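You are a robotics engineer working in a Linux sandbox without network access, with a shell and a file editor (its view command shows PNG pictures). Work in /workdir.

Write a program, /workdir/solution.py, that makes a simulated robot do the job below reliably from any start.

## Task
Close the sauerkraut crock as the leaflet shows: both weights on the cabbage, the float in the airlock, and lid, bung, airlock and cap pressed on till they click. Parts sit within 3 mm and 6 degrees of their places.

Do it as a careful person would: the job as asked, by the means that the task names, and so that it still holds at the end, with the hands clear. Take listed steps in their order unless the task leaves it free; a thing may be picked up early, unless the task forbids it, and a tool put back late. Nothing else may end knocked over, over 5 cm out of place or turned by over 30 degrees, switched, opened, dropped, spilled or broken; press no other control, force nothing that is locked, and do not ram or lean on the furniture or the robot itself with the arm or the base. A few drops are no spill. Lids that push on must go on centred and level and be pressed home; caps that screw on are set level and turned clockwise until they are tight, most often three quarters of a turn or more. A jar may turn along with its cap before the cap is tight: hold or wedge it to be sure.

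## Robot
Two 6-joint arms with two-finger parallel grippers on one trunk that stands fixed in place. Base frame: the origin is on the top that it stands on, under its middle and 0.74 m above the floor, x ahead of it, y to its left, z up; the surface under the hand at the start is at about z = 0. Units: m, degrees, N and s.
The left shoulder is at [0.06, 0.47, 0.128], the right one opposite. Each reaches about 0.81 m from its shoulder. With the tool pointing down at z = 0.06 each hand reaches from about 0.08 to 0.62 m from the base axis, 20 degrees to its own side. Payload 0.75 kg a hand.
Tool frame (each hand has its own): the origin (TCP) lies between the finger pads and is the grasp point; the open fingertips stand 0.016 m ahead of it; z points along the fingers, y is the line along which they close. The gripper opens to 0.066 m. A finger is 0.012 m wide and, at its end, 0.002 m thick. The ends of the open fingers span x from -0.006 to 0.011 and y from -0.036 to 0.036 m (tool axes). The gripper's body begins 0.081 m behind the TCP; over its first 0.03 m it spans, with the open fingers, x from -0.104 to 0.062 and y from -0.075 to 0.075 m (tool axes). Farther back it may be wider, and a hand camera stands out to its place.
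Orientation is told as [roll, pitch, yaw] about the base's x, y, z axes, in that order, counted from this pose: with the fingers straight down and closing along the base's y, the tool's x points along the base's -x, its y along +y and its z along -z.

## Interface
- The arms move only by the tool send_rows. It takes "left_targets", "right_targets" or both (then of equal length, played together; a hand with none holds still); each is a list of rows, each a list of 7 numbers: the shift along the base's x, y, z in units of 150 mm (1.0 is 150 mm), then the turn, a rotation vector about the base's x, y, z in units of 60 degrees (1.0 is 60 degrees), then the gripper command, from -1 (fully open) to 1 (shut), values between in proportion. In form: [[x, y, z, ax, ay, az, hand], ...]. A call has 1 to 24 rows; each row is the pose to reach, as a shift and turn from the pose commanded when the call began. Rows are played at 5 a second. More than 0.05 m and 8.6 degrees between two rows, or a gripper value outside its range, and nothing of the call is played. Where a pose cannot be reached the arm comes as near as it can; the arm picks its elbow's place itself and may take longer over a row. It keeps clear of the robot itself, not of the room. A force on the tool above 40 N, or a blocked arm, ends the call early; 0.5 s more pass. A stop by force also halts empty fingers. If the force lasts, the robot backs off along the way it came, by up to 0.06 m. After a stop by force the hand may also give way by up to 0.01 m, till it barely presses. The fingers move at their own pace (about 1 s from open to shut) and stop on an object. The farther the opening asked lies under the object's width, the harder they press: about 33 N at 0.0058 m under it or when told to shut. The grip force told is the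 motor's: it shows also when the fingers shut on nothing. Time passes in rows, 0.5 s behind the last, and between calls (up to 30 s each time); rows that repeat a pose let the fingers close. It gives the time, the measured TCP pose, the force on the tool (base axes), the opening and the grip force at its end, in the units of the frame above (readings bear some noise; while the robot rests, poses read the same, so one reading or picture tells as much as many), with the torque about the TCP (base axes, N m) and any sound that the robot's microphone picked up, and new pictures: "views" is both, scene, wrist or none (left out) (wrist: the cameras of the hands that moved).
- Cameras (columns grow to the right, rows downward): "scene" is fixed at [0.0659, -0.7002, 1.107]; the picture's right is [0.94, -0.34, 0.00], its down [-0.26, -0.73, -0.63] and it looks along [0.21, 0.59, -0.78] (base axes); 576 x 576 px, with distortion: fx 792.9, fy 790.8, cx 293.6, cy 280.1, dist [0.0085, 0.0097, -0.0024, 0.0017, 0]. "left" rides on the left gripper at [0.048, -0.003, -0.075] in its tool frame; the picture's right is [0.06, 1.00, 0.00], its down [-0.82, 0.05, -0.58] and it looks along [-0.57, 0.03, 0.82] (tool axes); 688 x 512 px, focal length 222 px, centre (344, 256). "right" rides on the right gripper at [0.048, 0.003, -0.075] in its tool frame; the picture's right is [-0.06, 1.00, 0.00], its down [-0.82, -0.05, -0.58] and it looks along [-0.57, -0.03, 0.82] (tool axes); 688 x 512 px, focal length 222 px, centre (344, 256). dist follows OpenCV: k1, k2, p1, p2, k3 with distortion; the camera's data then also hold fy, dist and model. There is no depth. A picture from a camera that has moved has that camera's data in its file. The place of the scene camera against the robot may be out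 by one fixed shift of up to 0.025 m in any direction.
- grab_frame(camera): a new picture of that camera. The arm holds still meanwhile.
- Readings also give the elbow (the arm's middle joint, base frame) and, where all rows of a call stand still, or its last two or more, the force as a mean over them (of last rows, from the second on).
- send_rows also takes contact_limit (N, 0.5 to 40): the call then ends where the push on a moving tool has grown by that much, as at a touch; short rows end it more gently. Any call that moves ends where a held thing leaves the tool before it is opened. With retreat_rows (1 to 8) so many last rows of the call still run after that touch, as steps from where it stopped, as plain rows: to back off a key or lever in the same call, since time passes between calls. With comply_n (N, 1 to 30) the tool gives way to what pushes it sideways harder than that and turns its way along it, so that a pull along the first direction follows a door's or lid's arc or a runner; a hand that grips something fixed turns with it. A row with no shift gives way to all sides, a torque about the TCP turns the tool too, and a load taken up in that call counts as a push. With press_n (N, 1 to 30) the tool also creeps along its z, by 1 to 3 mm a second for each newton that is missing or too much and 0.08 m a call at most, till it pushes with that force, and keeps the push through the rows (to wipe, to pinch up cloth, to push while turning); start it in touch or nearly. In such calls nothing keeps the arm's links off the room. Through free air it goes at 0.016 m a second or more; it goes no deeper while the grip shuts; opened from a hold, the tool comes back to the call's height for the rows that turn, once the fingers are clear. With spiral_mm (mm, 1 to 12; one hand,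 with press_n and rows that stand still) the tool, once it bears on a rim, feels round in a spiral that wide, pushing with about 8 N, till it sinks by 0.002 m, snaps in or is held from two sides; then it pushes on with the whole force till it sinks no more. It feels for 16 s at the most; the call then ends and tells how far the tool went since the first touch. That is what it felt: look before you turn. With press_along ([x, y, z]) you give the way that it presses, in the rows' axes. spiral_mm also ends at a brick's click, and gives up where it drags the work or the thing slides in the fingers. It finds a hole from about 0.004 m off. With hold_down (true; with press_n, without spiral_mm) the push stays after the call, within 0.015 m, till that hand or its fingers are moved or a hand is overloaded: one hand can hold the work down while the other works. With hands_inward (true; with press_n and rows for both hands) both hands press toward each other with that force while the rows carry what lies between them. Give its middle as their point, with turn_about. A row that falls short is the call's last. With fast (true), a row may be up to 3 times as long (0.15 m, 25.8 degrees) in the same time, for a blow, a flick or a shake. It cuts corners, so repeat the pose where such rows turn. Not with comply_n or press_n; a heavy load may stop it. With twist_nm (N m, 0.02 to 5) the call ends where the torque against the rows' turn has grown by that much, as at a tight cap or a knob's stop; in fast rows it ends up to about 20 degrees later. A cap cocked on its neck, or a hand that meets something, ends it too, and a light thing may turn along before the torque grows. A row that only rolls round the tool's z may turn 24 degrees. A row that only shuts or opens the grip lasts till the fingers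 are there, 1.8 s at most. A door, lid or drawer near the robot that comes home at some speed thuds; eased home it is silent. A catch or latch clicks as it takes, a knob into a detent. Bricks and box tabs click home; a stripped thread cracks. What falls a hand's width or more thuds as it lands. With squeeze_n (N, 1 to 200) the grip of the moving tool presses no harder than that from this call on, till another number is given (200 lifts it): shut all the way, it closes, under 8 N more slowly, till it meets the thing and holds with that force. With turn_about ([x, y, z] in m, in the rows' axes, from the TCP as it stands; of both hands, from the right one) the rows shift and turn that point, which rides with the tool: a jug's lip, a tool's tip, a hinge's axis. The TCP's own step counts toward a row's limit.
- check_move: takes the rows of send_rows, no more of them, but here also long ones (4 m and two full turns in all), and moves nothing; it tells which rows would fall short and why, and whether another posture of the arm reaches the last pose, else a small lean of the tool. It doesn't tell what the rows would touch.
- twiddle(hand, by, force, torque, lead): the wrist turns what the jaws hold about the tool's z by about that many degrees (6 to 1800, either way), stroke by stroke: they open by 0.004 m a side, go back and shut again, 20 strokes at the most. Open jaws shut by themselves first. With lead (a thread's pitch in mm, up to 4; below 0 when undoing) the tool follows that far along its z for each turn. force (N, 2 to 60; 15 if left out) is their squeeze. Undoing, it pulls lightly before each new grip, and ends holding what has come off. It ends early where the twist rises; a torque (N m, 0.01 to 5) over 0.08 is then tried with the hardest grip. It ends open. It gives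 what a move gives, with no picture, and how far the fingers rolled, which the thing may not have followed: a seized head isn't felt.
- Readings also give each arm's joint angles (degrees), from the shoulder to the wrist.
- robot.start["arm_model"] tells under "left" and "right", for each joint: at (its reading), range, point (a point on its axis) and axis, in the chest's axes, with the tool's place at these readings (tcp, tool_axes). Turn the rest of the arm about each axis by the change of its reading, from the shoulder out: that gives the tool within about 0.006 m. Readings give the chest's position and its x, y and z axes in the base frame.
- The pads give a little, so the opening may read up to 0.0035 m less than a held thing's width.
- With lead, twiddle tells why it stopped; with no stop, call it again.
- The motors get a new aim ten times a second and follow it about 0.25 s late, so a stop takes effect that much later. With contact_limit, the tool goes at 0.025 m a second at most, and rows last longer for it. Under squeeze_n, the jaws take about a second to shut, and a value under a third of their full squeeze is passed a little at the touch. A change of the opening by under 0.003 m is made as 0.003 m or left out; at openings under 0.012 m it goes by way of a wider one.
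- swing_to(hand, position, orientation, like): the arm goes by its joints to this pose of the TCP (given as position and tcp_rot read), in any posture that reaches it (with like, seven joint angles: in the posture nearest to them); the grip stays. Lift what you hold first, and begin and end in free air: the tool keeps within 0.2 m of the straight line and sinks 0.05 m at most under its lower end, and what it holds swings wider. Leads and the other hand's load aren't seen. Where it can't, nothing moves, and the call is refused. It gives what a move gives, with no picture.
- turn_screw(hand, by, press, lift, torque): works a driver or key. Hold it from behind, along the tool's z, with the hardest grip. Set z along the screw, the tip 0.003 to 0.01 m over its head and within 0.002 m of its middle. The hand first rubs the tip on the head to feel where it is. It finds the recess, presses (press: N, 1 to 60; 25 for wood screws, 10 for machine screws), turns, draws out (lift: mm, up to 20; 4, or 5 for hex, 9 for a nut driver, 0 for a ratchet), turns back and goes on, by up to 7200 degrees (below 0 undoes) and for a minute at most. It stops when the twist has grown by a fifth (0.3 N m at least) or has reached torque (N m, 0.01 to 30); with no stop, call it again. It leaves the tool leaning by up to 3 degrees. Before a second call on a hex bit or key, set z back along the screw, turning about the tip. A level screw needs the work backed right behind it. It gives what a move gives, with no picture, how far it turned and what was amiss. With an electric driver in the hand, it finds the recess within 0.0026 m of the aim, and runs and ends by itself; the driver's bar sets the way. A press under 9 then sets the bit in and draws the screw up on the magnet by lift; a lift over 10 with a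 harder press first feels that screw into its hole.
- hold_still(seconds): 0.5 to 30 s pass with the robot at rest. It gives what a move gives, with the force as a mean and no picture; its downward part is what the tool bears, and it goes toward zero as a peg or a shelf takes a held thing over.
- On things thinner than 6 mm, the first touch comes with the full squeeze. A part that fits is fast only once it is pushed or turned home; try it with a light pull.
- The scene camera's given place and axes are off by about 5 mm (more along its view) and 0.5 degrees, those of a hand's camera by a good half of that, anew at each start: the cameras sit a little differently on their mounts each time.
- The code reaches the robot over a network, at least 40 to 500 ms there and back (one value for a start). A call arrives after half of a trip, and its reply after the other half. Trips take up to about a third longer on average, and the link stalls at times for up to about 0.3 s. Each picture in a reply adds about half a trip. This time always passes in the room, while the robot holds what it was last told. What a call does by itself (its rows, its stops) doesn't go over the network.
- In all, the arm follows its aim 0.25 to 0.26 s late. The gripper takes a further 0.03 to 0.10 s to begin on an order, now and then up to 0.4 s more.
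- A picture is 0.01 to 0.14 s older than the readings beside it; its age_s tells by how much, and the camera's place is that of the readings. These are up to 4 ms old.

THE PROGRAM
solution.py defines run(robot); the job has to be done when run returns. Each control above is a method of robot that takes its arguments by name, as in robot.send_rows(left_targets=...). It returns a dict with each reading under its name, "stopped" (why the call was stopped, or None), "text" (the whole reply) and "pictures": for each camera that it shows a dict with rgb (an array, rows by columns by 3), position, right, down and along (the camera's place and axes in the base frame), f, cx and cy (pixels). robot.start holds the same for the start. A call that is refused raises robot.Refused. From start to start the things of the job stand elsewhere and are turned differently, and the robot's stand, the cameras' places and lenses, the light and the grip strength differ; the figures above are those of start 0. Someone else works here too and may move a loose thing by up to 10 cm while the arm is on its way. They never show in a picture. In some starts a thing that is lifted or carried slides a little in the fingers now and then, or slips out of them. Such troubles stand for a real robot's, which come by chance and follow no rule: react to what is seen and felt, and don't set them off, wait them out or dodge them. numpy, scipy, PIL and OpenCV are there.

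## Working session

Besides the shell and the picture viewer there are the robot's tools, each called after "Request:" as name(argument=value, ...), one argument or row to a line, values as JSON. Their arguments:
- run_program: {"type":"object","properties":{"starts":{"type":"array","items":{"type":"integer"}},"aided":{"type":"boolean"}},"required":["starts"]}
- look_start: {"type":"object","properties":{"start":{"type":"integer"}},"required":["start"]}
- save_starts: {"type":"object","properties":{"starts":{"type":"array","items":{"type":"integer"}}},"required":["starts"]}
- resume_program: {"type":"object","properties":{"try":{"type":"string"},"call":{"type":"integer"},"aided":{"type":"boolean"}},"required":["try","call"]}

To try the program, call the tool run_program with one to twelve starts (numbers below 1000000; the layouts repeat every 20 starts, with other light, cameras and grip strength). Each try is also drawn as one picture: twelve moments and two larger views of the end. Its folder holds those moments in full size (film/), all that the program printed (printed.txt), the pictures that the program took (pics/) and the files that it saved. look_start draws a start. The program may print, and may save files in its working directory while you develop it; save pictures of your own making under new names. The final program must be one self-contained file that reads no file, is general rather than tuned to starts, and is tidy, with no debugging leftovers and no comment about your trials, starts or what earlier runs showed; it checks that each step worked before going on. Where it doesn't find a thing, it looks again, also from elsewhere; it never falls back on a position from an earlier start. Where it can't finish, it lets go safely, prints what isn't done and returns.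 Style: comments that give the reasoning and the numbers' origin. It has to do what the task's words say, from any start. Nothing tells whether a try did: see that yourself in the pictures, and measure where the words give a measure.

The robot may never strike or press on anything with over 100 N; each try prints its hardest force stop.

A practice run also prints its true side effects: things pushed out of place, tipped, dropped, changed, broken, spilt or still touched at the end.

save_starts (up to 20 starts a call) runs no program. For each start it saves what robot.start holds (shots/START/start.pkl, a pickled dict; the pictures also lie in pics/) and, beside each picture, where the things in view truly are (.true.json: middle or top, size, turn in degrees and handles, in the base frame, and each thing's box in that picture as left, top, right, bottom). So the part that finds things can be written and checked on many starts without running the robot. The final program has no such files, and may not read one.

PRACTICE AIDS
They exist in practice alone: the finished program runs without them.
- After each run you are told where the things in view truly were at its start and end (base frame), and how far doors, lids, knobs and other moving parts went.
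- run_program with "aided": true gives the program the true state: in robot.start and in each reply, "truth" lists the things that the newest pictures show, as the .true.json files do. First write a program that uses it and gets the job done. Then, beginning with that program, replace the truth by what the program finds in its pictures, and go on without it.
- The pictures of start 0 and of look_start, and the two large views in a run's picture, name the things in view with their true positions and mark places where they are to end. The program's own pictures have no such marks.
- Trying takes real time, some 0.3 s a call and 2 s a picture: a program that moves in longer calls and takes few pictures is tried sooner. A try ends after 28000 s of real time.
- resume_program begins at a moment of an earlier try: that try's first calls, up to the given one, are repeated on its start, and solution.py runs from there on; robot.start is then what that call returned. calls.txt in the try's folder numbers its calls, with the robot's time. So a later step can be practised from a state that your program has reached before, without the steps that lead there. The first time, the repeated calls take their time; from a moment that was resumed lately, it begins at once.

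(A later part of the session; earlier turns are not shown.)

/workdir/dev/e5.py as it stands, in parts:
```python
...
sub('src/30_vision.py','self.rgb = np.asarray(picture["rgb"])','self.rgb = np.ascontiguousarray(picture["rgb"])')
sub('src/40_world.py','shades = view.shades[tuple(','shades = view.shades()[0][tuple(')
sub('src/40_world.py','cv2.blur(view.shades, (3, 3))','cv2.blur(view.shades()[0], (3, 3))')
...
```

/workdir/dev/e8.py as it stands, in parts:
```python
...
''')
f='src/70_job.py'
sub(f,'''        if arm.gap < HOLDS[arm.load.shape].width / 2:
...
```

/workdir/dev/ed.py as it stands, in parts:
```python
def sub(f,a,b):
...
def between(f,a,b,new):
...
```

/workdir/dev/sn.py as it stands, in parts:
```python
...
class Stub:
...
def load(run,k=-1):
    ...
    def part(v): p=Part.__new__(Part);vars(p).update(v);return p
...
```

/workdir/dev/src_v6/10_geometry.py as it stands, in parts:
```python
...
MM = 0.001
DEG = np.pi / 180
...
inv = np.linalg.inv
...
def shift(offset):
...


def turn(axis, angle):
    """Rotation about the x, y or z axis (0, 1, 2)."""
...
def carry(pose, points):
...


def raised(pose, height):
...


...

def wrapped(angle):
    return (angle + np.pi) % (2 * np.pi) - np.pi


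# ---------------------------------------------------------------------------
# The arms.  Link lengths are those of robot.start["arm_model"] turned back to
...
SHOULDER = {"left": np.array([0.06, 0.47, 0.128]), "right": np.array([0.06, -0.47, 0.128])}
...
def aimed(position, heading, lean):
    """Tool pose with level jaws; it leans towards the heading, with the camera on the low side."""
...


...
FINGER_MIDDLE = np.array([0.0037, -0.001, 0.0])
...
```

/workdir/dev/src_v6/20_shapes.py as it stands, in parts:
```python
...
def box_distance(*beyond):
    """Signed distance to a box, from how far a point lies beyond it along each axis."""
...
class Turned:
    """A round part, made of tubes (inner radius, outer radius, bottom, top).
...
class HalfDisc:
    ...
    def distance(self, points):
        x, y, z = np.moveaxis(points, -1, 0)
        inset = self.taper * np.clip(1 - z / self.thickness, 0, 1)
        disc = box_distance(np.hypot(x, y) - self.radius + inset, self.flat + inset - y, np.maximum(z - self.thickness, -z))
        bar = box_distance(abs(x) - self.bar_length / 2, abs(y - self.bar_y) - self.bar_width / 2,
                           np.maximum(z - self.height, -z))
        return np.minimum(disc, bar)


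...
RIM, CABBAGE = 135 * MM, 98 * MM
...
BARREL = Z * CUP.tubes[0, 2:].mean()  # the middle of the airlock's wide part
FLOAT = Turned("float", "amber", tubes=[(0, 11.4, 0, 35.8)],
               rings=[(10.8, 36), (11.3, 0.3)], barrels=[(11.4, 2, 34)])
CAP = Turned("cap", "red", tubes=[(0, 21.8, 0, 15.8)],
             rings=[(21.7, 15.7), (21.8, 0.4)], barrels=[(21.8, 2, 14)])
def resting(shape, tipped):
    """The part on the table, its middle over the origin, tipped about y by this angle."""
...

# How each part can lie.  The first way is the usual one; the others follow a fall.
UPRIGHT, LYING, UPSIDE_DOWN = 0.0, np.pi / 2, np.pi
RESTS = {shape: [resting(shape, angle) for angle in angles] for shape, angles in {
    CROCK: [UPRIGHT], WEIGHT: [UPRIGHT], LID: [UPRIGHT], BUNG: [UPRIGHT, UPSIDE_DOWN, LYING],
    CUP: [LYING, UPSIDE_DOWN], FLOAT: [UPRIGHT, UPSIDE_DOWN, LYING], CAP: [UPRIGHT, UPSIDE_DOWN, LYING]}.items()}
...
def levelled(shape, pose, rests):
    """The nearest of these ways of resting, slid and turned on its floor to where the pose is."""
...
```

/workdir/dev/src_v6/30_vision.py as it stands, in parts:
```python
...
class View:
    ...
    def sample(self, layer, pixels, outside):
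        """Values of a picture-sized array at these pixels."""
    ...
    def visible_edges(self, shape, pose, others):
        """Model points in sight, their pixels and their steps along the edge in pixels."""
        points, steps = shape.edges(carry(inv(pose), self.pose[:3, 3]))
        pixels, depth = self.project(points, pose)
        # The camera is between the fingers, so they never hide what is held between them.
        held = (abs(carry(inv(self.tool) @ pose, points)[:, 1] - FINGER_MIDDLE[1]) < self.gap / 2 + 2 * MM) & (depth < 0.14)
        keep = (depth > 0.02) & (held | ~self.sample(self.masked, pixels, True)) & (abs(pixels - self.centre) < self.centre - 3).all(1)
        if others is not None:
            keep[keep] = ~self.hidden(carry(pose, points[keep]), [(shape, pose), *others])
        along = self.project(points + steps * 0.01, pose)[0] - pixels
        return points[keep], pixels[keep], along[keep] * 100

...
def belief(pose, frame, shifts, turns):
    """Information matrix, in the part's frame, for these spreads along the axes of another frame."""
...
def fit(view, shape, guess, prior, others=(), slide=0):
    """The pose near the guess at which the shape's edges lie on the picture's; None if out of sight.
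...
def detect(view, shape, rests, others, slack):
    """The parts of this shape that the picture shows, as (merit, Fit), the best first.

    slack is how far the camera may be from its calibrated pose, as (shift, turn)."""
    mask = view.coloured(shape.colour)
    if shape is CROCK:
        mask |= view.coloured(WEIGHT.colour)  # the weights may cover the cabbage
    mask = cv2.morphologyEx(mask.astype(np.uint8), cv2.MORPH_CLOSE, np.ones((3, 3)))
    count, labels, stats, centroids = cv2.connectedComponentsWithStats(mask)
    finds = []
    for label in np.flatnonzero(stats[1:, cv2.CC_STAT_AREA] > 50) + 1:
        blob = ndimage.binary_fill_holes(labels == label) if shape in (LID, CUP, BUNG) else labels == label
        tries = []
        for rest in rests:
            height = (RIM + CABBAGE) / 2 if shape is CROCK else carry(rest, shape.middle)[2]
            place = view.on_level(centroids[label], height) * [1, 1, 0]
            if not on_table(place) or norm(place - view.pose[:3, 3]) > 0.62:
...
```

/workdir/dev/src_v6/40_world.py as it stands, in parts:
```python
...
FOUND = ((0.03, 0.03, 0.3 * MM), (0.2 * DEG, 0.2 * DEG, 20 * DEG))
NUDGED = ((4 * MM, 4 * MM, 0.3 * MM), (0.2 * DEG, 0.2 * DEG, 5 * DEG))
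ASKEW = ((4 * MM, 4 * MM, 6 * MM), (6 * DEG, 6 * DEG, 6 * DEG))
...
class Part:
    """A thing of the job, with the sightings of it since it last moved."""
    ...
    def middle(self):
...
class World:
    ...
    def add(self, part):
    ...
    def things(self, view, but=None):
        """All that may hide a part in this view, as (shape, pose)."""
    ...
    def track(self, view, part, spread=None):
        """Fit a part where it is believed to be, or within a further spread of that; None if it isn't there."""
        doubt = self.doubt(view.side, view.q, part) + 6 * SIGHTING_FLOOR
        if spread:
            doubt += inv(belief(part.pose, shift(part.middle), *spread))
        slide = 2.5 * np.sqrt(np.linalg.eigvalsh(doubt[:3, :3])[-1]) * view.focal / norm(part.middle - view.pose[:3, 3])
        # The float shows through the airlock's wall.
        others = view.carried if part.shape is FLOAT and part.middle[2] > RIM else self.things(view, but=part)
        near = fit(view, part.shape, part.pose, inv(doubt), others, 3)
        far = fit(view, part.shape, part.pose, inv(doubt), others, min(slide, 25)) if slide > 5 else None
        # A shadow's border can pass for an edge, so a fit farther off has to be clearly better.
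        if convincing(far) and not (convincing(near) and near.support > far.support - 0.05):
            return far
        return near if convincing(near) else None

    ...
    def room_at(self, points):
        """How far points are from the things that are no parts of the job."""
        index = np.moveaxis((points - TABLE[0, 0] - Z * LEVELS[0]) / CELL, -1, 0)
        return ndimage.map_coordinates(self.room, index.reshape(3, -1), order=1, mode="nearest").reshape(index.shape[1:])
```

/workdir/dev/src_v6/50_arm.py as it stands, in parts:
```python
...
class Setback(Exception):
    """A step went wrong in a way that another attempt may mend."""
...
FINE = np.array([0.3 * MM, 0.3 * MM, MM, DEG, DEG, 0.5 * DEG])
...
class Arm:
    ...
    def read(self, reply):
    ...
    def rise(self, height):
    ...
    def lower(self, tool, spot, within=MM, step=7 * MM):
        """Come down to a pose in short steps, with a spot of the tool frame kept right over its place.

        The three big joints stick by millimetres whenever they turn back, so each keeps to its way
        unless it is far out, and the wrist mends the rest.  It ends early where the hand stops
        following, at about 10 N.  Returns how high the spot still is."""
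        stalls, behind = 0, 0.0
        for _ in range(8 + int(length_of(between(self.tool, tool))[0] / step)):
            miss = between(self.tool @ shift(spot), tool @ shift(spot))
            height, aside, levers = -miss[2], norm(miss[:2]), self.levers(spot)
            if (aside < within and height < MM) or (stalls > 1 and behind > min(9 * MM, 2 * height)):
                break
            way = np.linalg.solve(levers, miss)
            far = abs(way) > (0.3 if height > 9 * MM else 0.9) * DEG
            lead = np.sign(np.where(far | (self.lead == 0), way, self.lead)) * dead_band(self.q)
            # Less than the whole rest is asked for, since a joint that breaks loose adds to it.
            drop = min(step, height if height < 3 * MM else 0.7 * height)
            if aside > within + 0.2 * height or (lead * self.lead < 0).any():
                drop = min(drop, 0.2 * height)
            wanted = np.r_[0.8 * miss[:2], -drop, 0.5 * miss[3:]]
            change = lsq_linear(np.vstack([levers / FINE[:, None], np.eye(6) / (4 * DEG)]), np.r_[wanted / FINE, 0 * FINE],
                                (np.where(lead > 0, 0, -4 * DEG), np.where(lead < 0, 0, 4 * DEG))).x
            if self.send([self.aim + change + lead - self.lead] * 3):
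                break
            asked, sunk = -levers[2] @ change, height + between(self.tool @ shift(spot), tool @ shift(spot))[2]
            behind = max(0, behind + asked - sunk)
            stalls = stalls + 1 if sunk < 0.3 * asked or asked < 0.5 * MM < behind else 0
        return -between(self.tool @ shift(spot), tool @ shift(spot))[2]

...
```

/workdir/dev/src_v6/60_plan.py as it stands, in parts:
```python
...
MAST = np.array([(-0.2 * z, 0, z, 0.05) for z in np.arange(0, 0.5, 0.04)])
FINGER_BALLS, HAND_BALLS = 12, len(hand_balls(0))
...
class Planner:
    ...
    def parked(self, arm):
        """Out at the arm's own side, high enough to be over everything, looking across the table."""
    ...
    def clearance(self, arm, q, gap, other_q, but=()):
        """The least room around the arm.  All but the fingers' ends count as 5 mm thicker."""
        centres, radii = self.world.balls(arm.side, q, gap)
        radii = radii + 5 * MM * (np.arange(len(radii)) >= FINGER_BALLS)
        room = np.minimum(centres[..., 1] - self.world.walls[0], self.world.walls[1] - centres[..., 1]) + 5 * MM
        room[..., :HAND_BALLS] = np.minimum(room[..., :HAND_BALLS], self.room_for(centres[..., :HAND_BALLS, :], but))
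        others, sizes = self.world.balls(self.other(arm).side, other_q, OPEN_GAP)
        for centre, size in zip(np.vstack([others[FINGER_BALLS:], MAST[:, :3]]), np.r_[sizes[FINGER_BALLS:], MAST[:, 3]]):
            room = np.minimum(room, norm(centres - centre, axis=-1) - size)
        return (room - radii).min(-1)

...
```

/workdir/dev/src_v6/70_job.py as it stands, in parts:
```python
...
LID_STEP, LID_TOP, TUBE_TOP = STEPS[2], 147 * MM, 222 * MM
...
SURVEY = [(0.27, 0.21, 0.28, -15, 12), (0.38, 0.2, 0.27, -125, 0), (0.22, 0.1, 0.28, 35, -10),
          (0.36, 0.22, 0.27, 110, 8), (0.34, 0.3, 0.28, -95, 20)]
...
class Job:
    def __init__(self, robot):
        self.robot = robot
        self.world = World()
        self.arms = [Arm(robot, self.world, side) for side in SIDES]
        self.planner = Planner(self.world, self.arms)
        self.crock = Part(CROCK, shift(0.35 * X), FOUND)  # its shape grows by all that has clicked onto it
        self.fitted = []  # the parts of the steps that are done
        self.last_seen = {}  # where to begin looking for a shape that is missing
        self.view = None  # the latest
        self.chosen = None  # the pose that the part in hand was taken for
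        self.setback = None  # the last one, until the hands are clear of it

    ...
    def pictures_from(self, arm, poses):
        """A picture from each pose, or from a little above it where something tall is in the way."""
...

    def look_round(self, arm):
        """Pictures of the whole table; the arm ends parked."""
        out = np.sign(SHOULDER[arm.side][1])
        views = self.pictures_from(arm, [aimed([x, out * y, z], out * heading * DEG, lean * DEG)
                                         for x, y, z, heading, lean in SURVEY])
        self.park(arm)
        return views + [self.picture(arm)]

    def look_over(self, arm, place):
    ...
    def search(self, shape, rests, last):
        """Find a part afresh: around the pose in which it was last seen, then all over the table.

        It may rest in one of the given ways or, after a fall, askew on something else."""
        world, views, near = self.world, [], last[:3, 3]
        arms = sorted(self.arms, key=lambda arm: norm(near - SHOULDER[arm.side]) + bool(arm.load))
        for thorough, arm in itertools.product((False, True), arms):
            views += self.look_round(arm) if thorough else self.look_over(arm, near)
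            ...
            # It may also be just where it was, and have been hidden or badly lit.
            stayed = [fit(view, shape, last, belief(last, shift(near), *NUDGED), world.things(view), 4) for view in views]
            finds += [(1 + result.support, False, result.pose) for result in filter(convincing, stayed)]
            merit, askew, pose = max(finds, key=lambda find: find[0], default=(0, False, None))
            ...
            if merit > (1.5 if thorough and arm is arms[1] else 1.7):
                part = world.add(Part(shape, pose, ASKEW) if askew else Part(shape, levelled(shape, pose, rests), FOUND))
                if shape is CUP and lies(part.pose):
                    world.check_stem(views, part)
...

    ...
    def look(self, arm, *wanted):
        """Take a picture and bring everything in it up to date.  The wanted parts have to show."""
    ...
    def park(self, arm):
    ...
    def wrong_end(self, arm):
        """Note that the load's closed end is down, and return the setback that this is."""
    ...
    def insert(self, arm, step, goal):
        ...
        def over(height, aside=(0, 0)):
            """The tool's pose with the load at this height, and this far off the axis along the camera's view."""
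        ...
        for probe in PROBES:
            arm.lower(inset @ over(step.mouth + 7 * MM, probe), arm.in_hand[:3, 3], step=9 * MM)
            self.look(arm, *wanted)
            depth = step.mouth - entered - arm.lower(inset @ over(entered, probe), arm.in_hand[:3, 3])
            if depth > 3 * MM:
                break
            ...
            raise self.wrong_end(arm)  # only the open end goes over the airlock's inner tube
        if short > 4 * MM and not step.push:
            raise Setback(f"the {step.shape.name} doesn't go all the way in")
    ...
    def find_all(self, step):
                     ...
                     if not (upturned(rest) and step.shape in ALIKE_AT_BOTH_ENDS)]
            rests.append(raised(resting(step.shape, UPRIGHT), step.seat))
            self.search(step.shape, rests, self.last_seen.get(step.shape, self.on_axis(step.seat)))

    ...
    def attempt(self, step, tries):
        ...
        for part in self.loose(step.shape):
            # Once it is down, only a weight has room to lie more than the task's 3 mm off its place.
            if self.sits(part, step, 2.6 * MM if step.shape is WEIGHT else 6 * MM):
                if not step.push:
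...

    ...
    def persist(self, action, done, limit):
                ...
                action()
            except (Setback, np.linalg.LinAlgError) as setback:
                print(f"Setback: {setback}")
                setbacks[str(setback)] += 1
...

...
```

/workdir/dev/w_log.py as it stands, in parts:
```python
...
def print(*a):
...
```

View /workdir/tmp/m.png

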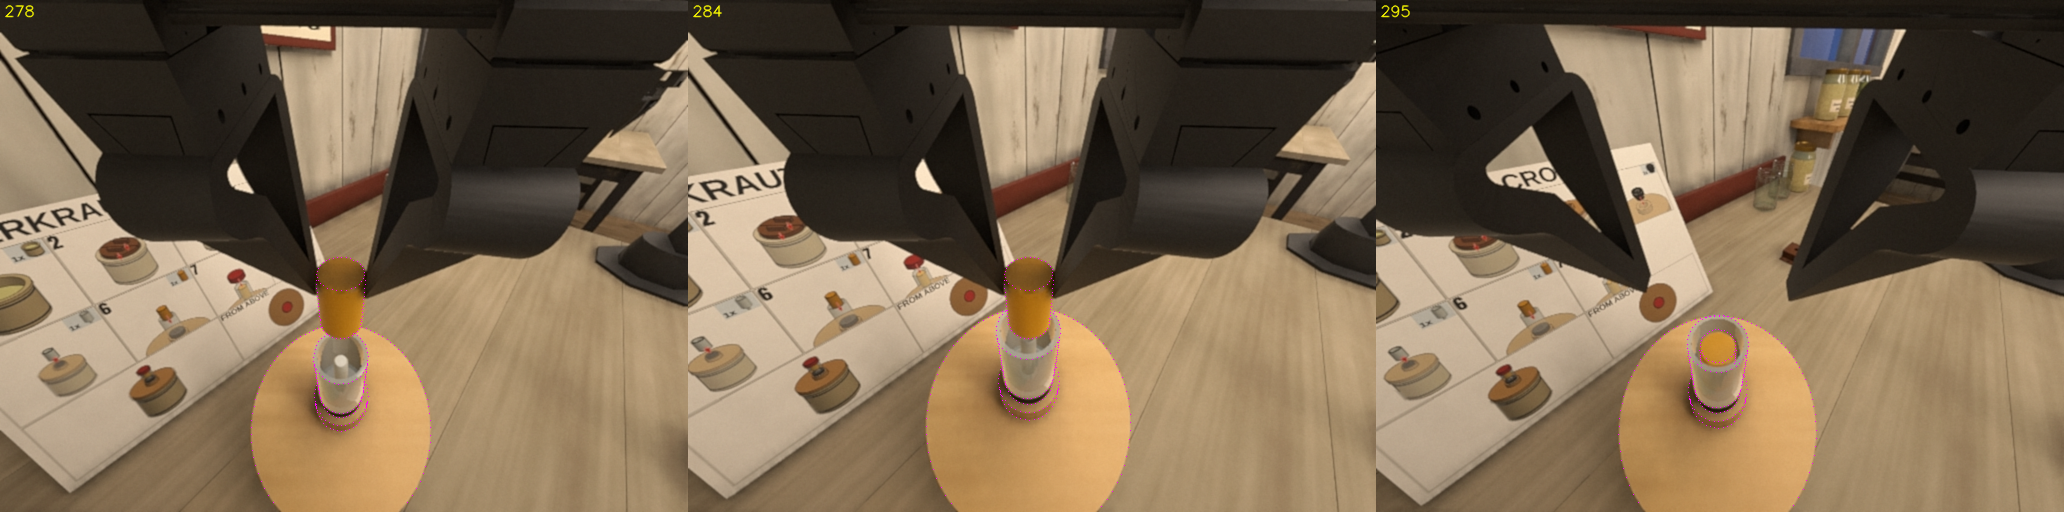

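```bash
cd /workdir/dev; python - <<'E'
from ed import *
sub('src/20_shapes.py','''FLOAT = Turned("float", "amber", tubes=[(0, 11.4, 0, 35.8)],
               rings=[(10.8, 36), (11.3, 0.3)], barrels=[(11.4, 2, 34)])''','''FLOAT = Turned("float", "amber", tubes=[(0, 11.3, 0, 35.8)],
               rings=[(10.6, 35.8), (11.2, 0.3)], barrels=[(11.3, 2, 34)])''')
sub('src/20_shapes.py','''# How each part can lie.  The first way is the usual one; the others follow a fall.
''','''# How each part can lie.  The first way is the usual one; the others follow a fall.
# On its side the bung rests on its flange and the end of its cone.
''')
sub('src/20_shapes.py','BUNG: [UPRIGHT, UPSIDE_DOWN, LYING],','BUNG: [UPRIGHT, UPSIDE_DOWN, 68 * DEG],')
sub('src/40_world.py','''        # The float shows through the airlock's wall.
        others = view.carried if part.shape is FLOAT and part.middle[2] > RIM else self.things(view, but=part)
''','''        others = self.things(view, but=part)
''')
sub('src/70_job.py','''            rests.append(raised(resting(step.shape, UPRIGHT), step.seat))
''','''            rests += [raised(resting(step.shape, UPRIGHT), height) for height in (step.seat, step.mouth)]
''')
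E
grep -n "LYING" src/*.py; cat u1.py | head -40; cat f2.py
```

```text
src/20_shapes.py:153:UPRIGHT, LYING, UPSIDE_DOWN = 0.0, np.pi / 2, np.pi
src/20_shapes.py:156:    CUP: [LYING, UPSIDE_DOWN], FLOAT: [UPRIGHT, UPSIDE_DOWN, LYING], CAP: [UPRIGHT, UPSIDE_DOWN, LYING]}.items()}
from sn import *
W=pickle.load(open('/workdir/tmp/walls.pkl','rb'))
for k in (4,13,0):
    job=load(f'S{k:02d}');w=job.world;w.walls=W[k];w.solve=lambda:None
    for step in STEPS:
        part=job.loose(step.shape)[0]
        if step.shape in (BUNG,FLOAT,CAP,CUP):
            p0=part.pose
            for rest in RESTS[step.shape][1:]:
                part.pose=shift(part.middle*[1,1,0])@turn(2,1.)@rest;s=f'{k} {step.shape.name} {"lying" if lies(rest) else "upturned"}:';t=time.time()
                for _ in range(3):
                    plan=job.plan_for(step);relay=job.planner.relay(part,job.goals_for(step)) if plan.cost>AWKWARD else plan
                    s+=f' {plan.cost:.1f}'
                    if relay.cost<plan.cost: s+=f'/{relay.cost:.1f} tilt {lean_of(relay.goal)/DEG:.0f} ->';part.pose=relay.goal
                    else: break
                print(s,round(time.time()-t),'s');part.pose=p0
        if step.push: job.fasten(part,step);w.parts.remove(part)
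        else: part.restart(job.on_axis(step.seat)@turn(2,np.pi*len(job.fitted)),NUDGED);job.fitted.append(part)
from sn import *
def costs(job,step):
    goals,plan=job.goals_for(step),job.plan_for(step)
    relay=job.planner.relay(plan.part,goals) if plan.cost>AWKWARD else plan
    return plan,relay
def advance(job,step,plan):
    w=job.world;part=plan.part
    if step.push: job.fasten(part,step);w.parts.remove(part)
    else: part.restart(job.on_axis(step.seat)@turn(2,yaw_of(plan.goal)),NUDGED);job.fitted.append(part)
rng=np.random.default_rng(int(sys.argv[1]));N=int(sys.argv[2])
for k in range(int(sys.argv[1])%2,20,2):
    job=load(f'S{k:02d}');w=job.world;w.walls=pickle.load(open('/workdir/tmp/walls.pkl','rb'))[k];w.solve=lambda:None;s=f'{k}:';bad=[]
    for step in STEPS:
        plan,relay=costs(job,step);s+=f' {step.shape.name} {plan.cost:.1f}'+(f'/{relay.cost:.1f}' if relay is not plan else '')
        part=plan.part;p0=part.pose;n=0
        while n<N:
            a=rng.uniform(0,7);d=rng.uniform(.05,.1);pose=shift(part.middle*[1,1,0]+d*np.array([np.cos(a),np.sin(a),0]))@turn(2,rng.uniform(-.5,.5))@shift(-part.middle*[1,1,0])@p0
            pts=carry(pose,np.vstack(part.shape.pieces));pts[:,2]=np.maximum(pts[:,2],.02)
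            if job.planner.room_for(pts,[part]).min()<.015 or pts[:,1].max()>w.walls[1]-.015 or pts[:,1].min()<w.walls[0]+.015 or pts[:,0].min()<.03: continue
            n+=1;part.pose=pose;others=[p for p in job.loose(WEIGHT) if p is not part]
            pl=min(job.planner.plans(part,HOLDS[part.shape],job.goals_for(step)[::3]),key=lambda p:p.cost);c=pl.cost
            if not np.isfinite(c): c=job.planner.relay(part,job.goals_for(step)[::3]).cost
            if not np.isfinite(c): bad.append((step.shape.name,*np.round(part.middle[:2]*1e3).astype(int).tolist(),round(yaw_of(pose)/DEG)))
            part.pose=p0
        advance(job,step,plan)
    print(s,'\n     bad',bad,flush=True)
```

```bash
cd /workdir/runs; grep -n -B3 -A25 "DROP float" 027_start3*/detail.txt | grep -v "^--" | cut -c1-260 | grep -n "insert float\|lower\|Setback\|DROP" | cut -c1-330 | head -40; grep -n -A8 "insert float" 027_start305/detail.txt | cut -c1-330
```

```text
2:027_start300/detail.txt-144-== insert float at 206.2 q [ -50.   12.   72.   -9.   81. -149.] lean 16
4:027_start300/detail.txt:146:DROP float at [337.  84. 289.] tilt 0
5:027_start300/detail.txt-147-Setback: the left arm was stopped: the held thing left the tool
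10:027_start300/detail.txt-152-   lower 0.8 from [ 0.3 -0.5 30.3] via [-0.6  0.1 20.4] [-0.6  0.3 11.9] [ 0.2 -0.   4. ] [ 0.3 -0.   0.8] ang [0.3 0.  0.2] F[-0.8  0.8  2.1]
12:027_start300/detail.txt-154-Setback: the left arm was stopped: stopped in row 9 (left hand): the held thing left the tool; the commanded pose is now the measured one
18:027_start300/detail.txt-160-   lower 0.4 from [-0.7 -1.3 28.8] via [ 0.4  1.1 19.8] [-0.4 -0.5 16.1] [-1.2 -0.   6. ] [-0.1  0.2  1.9] [ 0.  -0.7  0.4] ang [ 0.1  1.3 -0.2] F[ 0.2 -0.1  2.6]
20:027_start300/detail.txt-162-== insert float at 206.4 q [-63.   1.  95.  26.  55. 139.] lean 39
22:027_start300/detail.txt-164-   lower 1.3 from [-0.7  0.6 33.2] via [-0.3 -0.1 24.9] [-0.4  1.2 18.7] [-0.1  0.9  9.5] [-0.4 -1.1  0.4] [0.6 0.1 1.3] [0.6 0.2 1.3] ang [-0.2 -0.7  0.2] F[ 3.  -3.7  2.3]
24:027_start300/detail.txt-166-   lower -0.2 from [ 0.7  0.1 20.2] via [-0.5  0.2 16.6] [-0.5  0.5  9. ] [0.  0.5 4. ] [ 0.5 -0.3 -0.2] ang [-0.6 -0.2 -0.2] F[ 2.4 -5.5  2.8]
25:027_start300/detail.txt-167-   lower 0.7 from [ 0.4 -0.2 11.8] via [0.4 0.5 6.7] [0.8 0.1 0.7] ang [ 0.3  0.1 -0.1] F[ 1.2 -2.5  2.7]
31:027_start305/detail.txt-140-== insert float at 206.3 q [-73.  17.  67.   2.  73.   2.] lean 24
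33:027_start305/detail.txt:142:DROP float at [278.  15. 286.] tilt 1
34:027_start305/detail.txt-143-Setback: the left arm was stopped: the held thing left the tool
39:027_start305/detail.txt-148-   lower 0.9 from [ 0.7 -0.4 30. ] via [-1.  -1.  21.8] [-0.6  0.3 12.9] [-0.3  0.   3.2] [-0.1  0.3  0.9] ang [1.  0.7 0. ] F[-1.2  0.1  2.3]
41:027_start305/detail.txt-150-== insert float at 210.1 q [-80.   9.  84.  22.  55. 145.] lean 38
43:027_start305/detail.txt-152-   lower 0.6 from [ 0.2 -1.1 33.2] via [-1.1  1.6 27.1] [-1.6  0.2 18.1] [-0.1  0.2  9.9] [-0.2 -0.1  5. ] [1.5 1.3 0.3] [0.9 0.3 0.6] ang [ 0.1 -0.6  0.3] F[ 1.1 -4.9  1.5]
45:027_start305/detail.txt-154-   lower 8.5 from [ 0.6  0.3 19.8] via [-0.1 -0.3 16.8] [-0.5  0.3  8.5] [-0.1 -0.5  8.5] [ 0.2 -0.6  8.5] ang [-1.2 -0.4 -0.2] F[ 0.2 -4.7  7. ]
46:027_start305/detail.txt-155-   lower -3.7 from [ 0.1 -0.7 16.5] via [ 2.4 -1.9 14.7] [ 2.9 -1.6 12.4] [ 1.9 -0.7  9.8] [0.8 0.1 7.5] [-2.6  0.7 -3.5] [-2.2  0.6 -3.6] [-1.6  0.7 -3.3] [-1.   0.4 -3.5] [-0.8  0.3 -3.7] ang [ 1.1 -2.1  0.4] F[-2.1  2.1  9. ]
48:027_start305/detail.txt-157-Setback: the float isn't where it was
54:027_start305/detail.txt-163-   lower 0.4 from [-0.8  0.3 31.1] via [-0.8  0.4 21.7] [-0.5 -0.8 13.9] [-0.6 -0.5  5.2] [-0.3  0.1  1.7] [0.  0.1 0.4] ang [-0.5 -0.3  0.1] F[ 5.7 10.1  5.9]
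56:027_start305/detail.txt-165-== insert float at 206.0 q [ 67.   0.  90.  11.  60. -12.] lean 30
58:027_start305/detail.txt-167-   lower 0.1 from [-1.  -0.9 34.5] via [-0.5  0.1 26.1] [-0.2  0.3 16.6] [-0.4  0.8  7.8] [-0.1 -0.9  4.6] [0.6 0.1 0.1] ang [-0.3 -0.1 -0.1] F[3.2 6.3 3.2]
60:027_start334/detail.txt-134-== insert float at 206.4 q [-77.  17.  71.  -5.  51.   2.] lean 39
62:027_start334/detail.txt:136:DROP float at [120.   5. 277.] tilt 23
63:027_start334/detail.txt-137-Setback: the left arm was stopped: the held thing left the tool
64:027_start334/detail.txt-138-Setback: the float is nowhere to be seen
65:027_start334/detail.txt-139-Setback: the float is nowhere to be seen
66:027_start334/detail.txt-140-Setback: the float is nowhere to be seen
67:027_start334/detail.txt-141-Setback: the float is nowhere to be seen
68:027_start334/detail.txt-142-Setback: the float is nowhere to be seen
69:027_start334/detail.txt-143-Setback: the float is nowhere to be seen
140:== insert float at 206.3 q [-73.  17.  67.   2.  73.   2.] lean 24
141-  [426] send_rows: None ['heard: thud']
142-DROP float at [278.  15. 286.] tilt 1
143-Setback: the left arm was stopped: the held thing left the tool
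144-   found [433..436] float level [342.  66.  11.] err[ 1.3 -2.6 -0.7] tilt 90.0/90
145-== take float left  8.4 lean 52 at [342.  66.  11.] to [214. -31. 206.]
146-[440] t900 look l gap 49.8 | float err[ 0.8 -2.5 -0.4] tilt 90.1/90 sup 0.77
147-[442] t902 look l gap 49.8 | float err[ 0.5 -2.3 -0.1] tilt 90.2/90 sup 0.8
148-   lower 0.9 from [ 0.7 -0.4 30. ] via [-1.  -1.  21.8] [-0.6  0.3 12.9] [-0.3  0.   3.2] [-0.1  0.3  0.9] ang [1.  0.7 0. ] F[-1.2  0.1  2.3]
--
150:== insert float at 210.1 q [-80.   9.  84.  22.  55. 145.] lean 38
151-[454] t928 look l gap 22.4 | crock err[ 0.5 -2.7 -0.5] tilt 0.3/0 sup 0.87 | held float err[-1.  -3.   5.1] tilt 0.6/179 sup 0.96 slid [ 0.6 -0.1  0.2]mm [-0.  -0.3  0. ]deg
152-   lower 0.6 from [ 0.2 -1.1 33.2] via [-1.1  1.6 27.1] [-1.6  0.2 18.1] [-0.1  0.2  9.9] [-0.2 -0.1  5. ] [1.5 1.3 0.3] [0.9 0.3 0.6] ang [ 0.1 -0.6  0.3] F[ 1.1 -4.9  1.5]
153-[461] t936 look l gap 22.1 | crock err[ 0.6 -2.8 -0.5] tilt 0.3/0 sup 0.92 | held float err[-0.7 -2.7  5.8] tilt 0.7/179 sup 0.92 slid [0.1 0.  0.1]mm [ 0.  -0.2 -0. ]deg
154-   lower 8.5 from [ 0.6  0.3 19.8] via [-0.1 -0.3 16.8] [-0.5  0.3  8.5] [-0.1 -0.5  8.5] [ 0.2 -0.6  8.5] ang [-1.2 -0.4 -0.2] F[ 0.2 -4.7  7. ]
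155-   lower -3.7 from [ 0.1 -0.7 16.5] via [ 2.4 -1.9 14.7] [ 2.9 -1.6 12.4] [ 1.9 -0.7  9.8] [0.8 0.1 7.5] [-2.6  0.7 -3.5] [-2.2  0.6 -3.6] [-1.6  0.7 -3.3] [-1.   0.4 -3.5] [-0.8  0.3 -3.7] ang [ 1.1 -2.1  0.4] F[-2.1  2.1  9. ]
156-[478] t965 look l gap 66.0 | float err[  5.   -3.9 -32.1] tilt 0.0/168 sup None
157-Setback: the float isn't where it was
158-   found [482..523] float askew [208. -29. 239.] err[-0.7 -2.3 -0.1] tilt 12.3/168
--
165:== insert float at 206.0 q [ 67.   0.  90.  11.  60. -12.] lean 30
166-[539] t1112 look r gap 22.4 | crock err[ 0.3 -2.8 -0.4] tilt 0.2/0 sup 0.96 | held float err[ 0.1 -2.1 -0.5] tilt 0.2/179 sup 0.85 slid [-0.   0.1 -0.1]mm [ 0.1 -0.   0. ]deg
167-   lower 0.1 from [-1.  -0.9 34.5] via [-0.5  0.1 26.1] [-0.2  0.3 16.6] [-0.4  0.8  7.8] [-0.1 -0.9  4.6] [0.6 0.1 0.1] ang [-0.3 -0.1 -0.1] F[3.2 6.3 3.2]
168-[545] t1119 look r gap 22.4 | crock err[ 0.3 -2.8 -0.4] tilt 0.2/0 sup 0.96 | held float err[-0.5 -2.1  0.2] tilt 0.4/179 sup 0.87 slid [ 0. -0.  0.]mm [ 0.1 -0.   0. ]deg
169-   lower 2.9 from [ 0.5 -0.1 19.2] via [ 0.1 -0.4 11.8] [-0.1 -0.4  5.5] [-0.1 -0.   2.9] [0.1 0.5 2.9] [0.  0.3 2.9] ang [ 0.5 -0.5  0.1] F[3.1 5.9 6.5]
170-   lower 14.5 from [-0.   0.2 14.9] via [ 0.3  1.5 14.6] [ 0.6  2.6 14.5] ang [ 1.1 -0.6 -0.1] F[ 1.5  1.3 14.5]
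171-Setback: the float is upside down
172-[555] t1132 look r gap 21.8 | held float err[-0.5 -3.   0.3] tilt 179.0/178 sup 0.96 slid [ 0.1  0.2 -1.1]mm [-1.3  1.8  0.1]deg
173-== aside float
--
191:== insert float at 206.1 q [ 70. -10. 112.   3.  26.   4.] lean 52
192-[609] t1243 look r gap 22.1 | crock err[ 0.3 -2.8 -0.4] tilt 0.1/0 sup 0.99 | held float err[-0.3 -2.9 -0.5] tilt 4.3/5 sup 0.96 slid [ 1.7  0.2 -0.3]mm [ 0.1 -3.7 -0.1]deg
193-   lower 0.8 from [ 0.2  0.4 33.5] via [-0.1  0.9 27. ] [-0.2  0.3 19.4] [ 0.2 -0.2 10. ] [-0.5 -0.8  2. ] [-0.6  0.2  0.8] ang [0.1 0.2 0.2] F[-0.5  0.5  3.9]
194-[615] t1250 look r gap 22.1 | crock err[ 0.3 -2.8 -0.3] tilt 0.1/0 sup 0.96 | held float err[-0.2 -2.5 -0.1] tilt 0.2/1 sup 0.99 slid [-0.  -0.1  0. ]mm [-0.1 -0.   0. ]deg
195-   lower -0.2 from [-0.5 -0.3 19.8] via [ 0.7 -0.4 12.3] [ 0.4 -0.5  6.8] [1.2 0.4 1.2] [-0.3  0.2 -0.2] ang [-0.3  0.7 -0.2] F[0.  0.8 1.2]
196-   lower -0.4 from [-0.3  0.2 11.8] via [-0.7  0.   6.6] [-0.7 -0.4  1.3] [1.2 0.1 0.4] [-0.1  0.6 -0.4] ang [-0.   0.4  0.1] F[-1.   1.2  3. ]
197-[627] t1267 look r gap 66.0 | float err[ 0.6 -2.4 -0.2] tilt 0.3/0 sup 0.73
198-   sits float True [-0.7  0.6 -0.3]mm [-0.3  0.2 70. ]deg
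199-== take cap right  3.9 lean 22 at [ 364. -254.    6.] to [214. -31. 217.]
```

```bash
cd /workdir/dev; python - <<'E'
from ed import *
between('src/70_job.py','''            depth = step.mouth - entered''','''        if short > 4 * MM and not step.push''','''            height = entered + arm.lower(inset @ over(entered, probe), foot)
            if height < step.mouth - 3 * MM:
                break
            arm.rise(0.025)
        else:
            if step.shape is CAP:
                raise self.wrong_end(arm)
            raise Setback(f"the {step.shape.name} keeps catching on an edge")
        # A loose part that has met something is pushed no further.
        if step.push or height < entered + 3 * MM:
            height = release + arm.lower(over(release, probe), foot, within=2 * MM if step.push else MM)
        if step.shape is FLOAT and abs(height - TUBE_TOP) < 5 * MM:
            raise self.wrong_end(arm)  # only the open end goes over the airlock's inner tube
        short = height - release
''')
sub('src/70_job.py','''            arm.lower(inset @ over(step.mouth + 7 * MM, probe), arm.in_hand[:3, 3], step=9 * MM)
            self.look(arm, *wanted)
''','''            arm.lower(inset @ over(step.mouth + 7 * MM, probe), arm.in_hand[:3, 3], step=9 * MM)
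            self.look(arm, *wanted)
            foot = arm.in_hand[:3, 3]
''')
sub('src/70_job.py','''            # Once it is down, only a weight has room to lie more than the task's 3 mm off its place.
''','''            # A weight is laid again if it is near the task's 3 mm.  The others are centred by what they sit in.
''')
between('src/70_job.py','''    def look_round(self, arm):''','''        self.park(arm)
        return views + [self''','''    def look_round(self, arm):
        """Pictures of the whole table, from other places each time; the arm ends parked."""
        out, rounds = np.sign(SHOULDER[arm.side][1]), self.rounds[arm]
        self.rounds[arm] += 1
        aside = shift(carry(turn(2, 100 * DEG * rounds), 0.04 * X * min(rounds, 1)))
        views = self.pictures_from(arm, [aside @ aimed([x, out * y, z], out * heading * DEG, lean * DEG)
                                         for x, y, z, heading, lean in SURVEY])
''')
sub('src/70_job.py','''        self.view = None  # the latest
''','''        self.rounds = Counter()  # how often each arm has looked round
        self.view = None  # the latest
''')
E
./build.sh; awk 'length>120{print FILENAME":"FNR": "length}' src/*.py; python -c "import sol"; python u1.py 2>&1 | grep bung
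```

```text
src/20_shapes.py:106: 124
src/30_vision.py:117: 124
src/30_vision.py:118: 135
src/40_world.py:292: 121
src/50_arm.py:153: 123
src/60_plan.py:78: 122
src/70_job.py:140: 122
src/70_job.py:145: 121
4 bung upturned: inf 12 s
4 bung lying: 7.9 0 s
13 bung upturned: inf 11 s
13 bung lying: 3.2 0 s
0 bung upturned: inf 12 s
0 bung lying: 2.3 0 s
```

```bash
cd /workdir/dev; python - <<'E'
from ed import *
sub('src/20_shapes.py','''# On its side the bung rests on its flange and the end of its cone.
''','''# On its side the bung may rest on its flange alone, or tip onto the end of its cone.
''')
sub('src/20_shapes.py','BUNG: [UPRIGHT, UPSIDE_DOWN, 68 * DEG],','BUNG: [UPRIGHT, UPSIDE_DOWN, LYING, 68 * DEG],')
sub('src/20_shapes.py','''        disc = box_distance(np.hypot(x, y) - self.radius + inset, self.flat + inset - y, np.maximum(z - self.thickness, -z))
''','''        disc = box_distance(np.hypot(x, y) - self.radius + inset, self.flat + inset - y,
                            np.maximum(z - self.thickness, -z))
''')
between('src/30_vision.py','''        held = (abs(carry(inv(self.tool)''','''        if others is not None:''','''        aside = abs(carry(inv(self.tool) @ pose, points)[:, 1] - FINGER_MIDDLE[1])
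        held = (aside < self.gap / 2 + 2 * MM) & (depth < 0.14)
        framed = (depth > 0.02) & (abs(pixels - self.centre) < self.centre - 3).all(1)
        keep = framed & (held | ~self.sample(self.masked, pixels, True))
''')
sub('src/40_world.py','''        return ndimage.map_coordinates(self.room, index.reshape(3, -1), order=1, mode="nearest").reshape(index.shape[1:])''','''        room = ndimage.map_coordinates(self.room, index.reshape(3, -1), order=1, mode="nearest")
        return room.reshape(index.shape[1:])''')
sub('src/50_arm.py','''            change = lsq_linear(np.vstack([levers / FINE[:, None], np.eye(6) / (4 * DEG)]), np.r_[wanted / FINE, 0 * FINE],
                                (np.where(lead > 0, 0, -4 * DEG), np.where(lead < 0, 0, 4 * DEG))).x
''','''            bounds = np.where(lead > 0, 0, -4 * DEG), np.where(lead < 0, 0, 4 * DEG)
            change = lsq_linear(np.vstack([levers / FINE[:, None], np.eye(6) / (4 * DEG)]),
                                np.r_[wanted / FINE, np.zeros(6)], bounds).x
''')
sub('src/60_plan.py','''        for centre, size in zip(np.vstack([others[FINGER_BALLS:], MAST[:, :3]]), np.r_[sizes[FINGER_BALLS:], MAST[:, 3]]):
''','''        for *centre, size in np.vstack([np.c_[others, sizes][FINGER_BALLS:], MAST]):
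''')
sub('src/70_job.py','''            stayed = [fit(view, shape, last, belief(last, shift(near), *NUDGED), world.things(view), 4) for view in views]
''','''            prior = belief(last, shift(near), *NUDGED)
            stayed = [fit(view, shape, last, prior, world.things(view), 4) for view in views]
''')
sub('src/70_job.py','''                part = world.add(Part(shape, pose, ASKEW) if askew else Part(shape, levelled(shape, pose, rests), FOUND))
''','''                part = Part(shape, pose, ASKEW) if askew else Part(shape, levelled(shape, pose, rests), FOUND)
                world.add(part)
''')
s=open('src/10_geometry.py').read()
doc='''"""Close a sauerkraut crock: two weights, then lid, bung, airlock, float and cap.

Both hand cameras first look over the table.  Models of the parts are fitted to
the pictures, which finds the parts and calibrates the arms on them.  Each part
is then taken by the hand that suits it best, measured in the fingers against
the crock, and lowered into place.  A push fit counts as done when it has
clicked, a loose part when it is seen to lie in its place.  After any setback
(a part that was moved, has slipped or doesn't click) the hands are drawn clear
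and the step goes on from the state that things are then found in.
"""
'''
open('src/10_geometry.py','w').write(doc+s)
E
./build.sh w_log.py; awk 'length>120{print FILENAME":"FNR": "length}' src/*.py; python -c "import sol"; python u1.py 2>&1 | cut -c1-150
cat > unused.py <<'E'
import ast,collections,re
s=open('/workdir/dev/sol.py').read();t=ast.parse(s)
names=collections.Counter(re.findall(r'[A-Za-z_]\w*',re.sub(r'#.*','',re.sub(r'""".*?"""','',s,flags=re.S))))
print([n for n,c in names.items() if c==1 and any((isinstance(x,(ast.FunctionDef,ast.ClassDef)) and x.name==n) or (isinstance(x,ast.Name) and x.id==n and isinstance(x.ctx,ast.Store)) or (isinstance(x,ast.Attribute) and x.attr==n and isinstance(x.ctx,ast.Store)) or (isinstance(x,ast.alias) and x.name==n) for x in ast.walk(t))])
for f in ast.walk(t):
    if isinstance(f,ast.FunctionDef):
        st={x.id for x in ast.walk(f) if isinstance(x,ast.Name) and isinstance(x.ctx,ast.Store)}|{a.arg for a in f.args.args}
        ld={x.id for x in ast.walk(f) if isinstance(x,ast.Name) and isinstance(x.ctx,ast.Load)}
        if st-ld-{'_','self'}: print(f.name,st-ld-{'_','self'})
E
python unused.py
```

```text
4 bung upturned: inf/9.1 tilt 90 -> 3.1 19 s
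4 bung lying: 33.4/3.6 tilt 90 -> 2.9 16 s
4 bung lying: 7.9 0 s
4 airlock upturned: inf/5.6 tilt 90 -> 1.8 9 s
4 float upturned: inf/12.7 tilt 90 -> 4.8 12 s
4 float lying: inf/6.6 tilt 90 -> 4.7 10 s
4 cap upturned: inf/9.3 tilt 90 -> 2.8 13 s
4 cap lying: 13.1/11.6 tilt 90 -> 3.1 10 s
13 bung upturned: inf/8.8 tilt 90 -> 4.1 19 s
13 bung lying: 4.8 0 s
13 bung lying: 3.2 0 s
13 airlock upturned: inf/6.5 tilt 90 -> 3.0 10 s
13 float upturned: inf/11.1 tilt 90 -> 5.3 13 s
13 float lying: inf/8.3 tilt 90 -> 4.9 10 s
13 cap upturned: inf/9.2 tilt 90 -> 3.1 13 s
13 cap lying: 5.7 0 s
0 bung upturned: inf/7.8 tilt 90 -> 3.3 21 s
0 bung lying: 3.3 0 s
0 bung lying: 2.3 0 s
0 airlock upturned: inf/6.3 tilt 90 -> 3.0 11 s
0 float upturned: inf/9.9 tilt 90 -> 4.3 12 s
0 float lying: 4.4 0 s
0 cap upturned: inf/8.8 tilt 90 -> 2.8 12 s
0 cap lying: inf/14.3 tilt 90 -> 3.6 10 s
['numpy', 'wrapped', 'run']
detect {'count'}
edges {'eye'}
```

```bash
cd /workdir/dev; python - <<'E'
from ed import *
sub('src/10_geometry.py','''def wrapped(angle):
    return (angle + np.pi) % (2 * np.pi) - np.pi


''','')
sub('src/30_vision.py','count, labels, stats, centroids =','_, labels, stats, centroids =')
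sub('src/70_job.py','''            except (Setback, np.linalg.LinAlgError) as setback:
''','''            except (Setback, ValueError) as setback:  # the latter from a fit that has run away
''')
E
grep -l wrapped *.py | tr '\n' ' '; ./build.sh w_log.py; python unused.py
```

```text
sol.py ['numpy', 'run']
edges {'eye'}
```

View /workdir/start0/pics/000_scene.png

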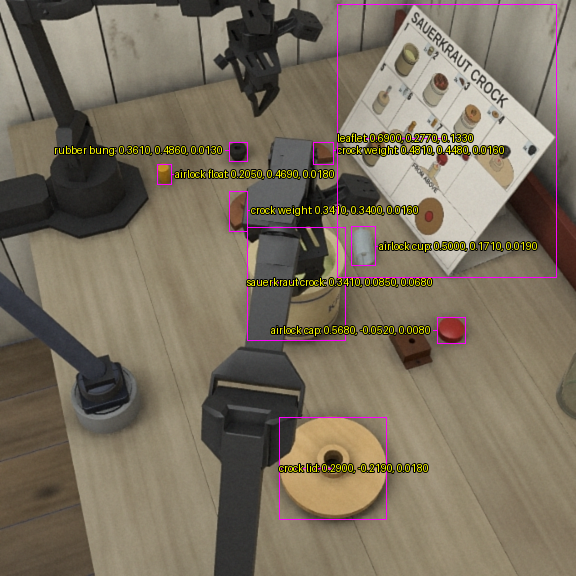

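```bash
cd /workdir; ls shots | head -3; ls shots/0 shots/0/pics; cat > dev/u8.py <<'E'
import json,glob,cv2,numpy as np
best=[]
for f in glob.glob('/workdir/shots/*/pics/000_scene.true.json'):
    d=json.load(open(f));th=d if isinstance(d,list) else d.get('things',d)
    for t in th:
        if t['name']=='leaflet':
            b=t.get('box') or t.get('bbox');best.append(((b[2]-b[0])*(b[3]-b[1]),f,b))
best.sort(reverse=True);ims=[]
for a,f,b in best[:40:10]:
    im=cv2.imread(f.replace('.true.json','.png'))[int(b[1]):int(b[3]),int(b[0]):int(b[2])];ims.append(cv2.resize(im,(760,860),interpolation=cv2.INTER_CUBIC));print(f,b)
cv2.imwrite('/workdir/tmp/m.png',np.hstack(ims[:2]))
E
head -c 900 shots/0/pics/000_scene.true.json; python dev/u8.py; ls tmp | grep -i leaf
```

```text
0
1
10
shots/0:
pics
start.pkl

shots/0/pics:
000_left.json
000_left.png
000_left.true.json
000_right.json
000_right.png
000_right.true.json
000_scene.json
000_scene.png
000_scene.true.json
{"time_s": 0.0, "things": [{"name": "sauerkraut crock", "centre": [0.341, 0.085, 0.068], "size": [0.156, 0.156, 0.135], "yaw": 61.0, "tilt": 0, "foot_top_z": [0.0, 0.135], "box": [247, 227, 345, 340]}, {"name": "crock weight", "centre": [0.341, 0.34, 0.016], "size": [0.123, 0.06, 0.031], "yaw": 21.0, "tilt": 0, "foot_top_z": [0.0, 0.031], "box": [229, 191, 247, 231]}, {"name": "crock weight", "centre": [0.481, 0.448, 0.016], "size": [0.123, 0.06, 0.031], "yaw": -11.0, "tilt": 0, "foot_top_z": [0.0, 0.031], "box": [313, 142, 333, 164]}, {"name": "airlock float", "centre": [0.205, 0.469, 0.018], "size": [0.023, 0.023, 0.036], "yaw": -35.0, "tilt": 0, "foot_top_z": [0.0, 0.036], "box": [157, 164, 171, 184]}, {"name": "crock lid", "centre": [0.29, -0.219, 0.018], "size": [0.156, 0.156, 0.036], "yaw": 116.0, "tilt": 0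, "foot_top_z": [0.0, 0.036], "box": [279, 417, 386, 519]}, {"name": "rubber/workdir/shots/255/pics/000_scene.true.json [323, 4, 575, 278]
/workdir/shots/218/pics/000_scene.true.json [5, 20, 302, 213]Traceback (most recent call last):
  File "/workdir/dev/u8.py", line 10, in <module>
    im=cv2.imread(f.replace('.true.json','.png'))[int(b[1]):int(b[3]),int(b[0]):int(b[2])];ims.append(cv2.resize(im,(760,860),interpolation=cv2.INTER_CUBIC));print(f,b)
                                                                                                      ~~~~~~~~~~^^^^^^^^^^^^^^^^^^^^^^^^^^^^^^^^^^^^^^^^^^^^
cv2.error: OpenCV(4.12.0) /io/opencv/modules/imgproc/src/resize.cpp:4208: error: (-215:Assertion failed) !ssize.empty() in function 'resize'
```

```bash
cd /workdir; cat > dev/u8.py <<'E'
import cv2,numpy as np
a=cv2.imread('/workdir/shots/255/pics/000_scene.png')[4:278,323:575];b=cv2.imread('/workdir/shots/218/pics/000_scene.png')[20:213,5:302]
cv2.imwrite('/workdir/tmp/m.png',np.hstack([cv2.resize(i,None,fx=800/i.shape[0],fy=800/i.shape[0],interpolation=cv2.INTER_CUBIC) for i in (a,b)]))
E
python dev/u8.py
```

```text
(no output)
```

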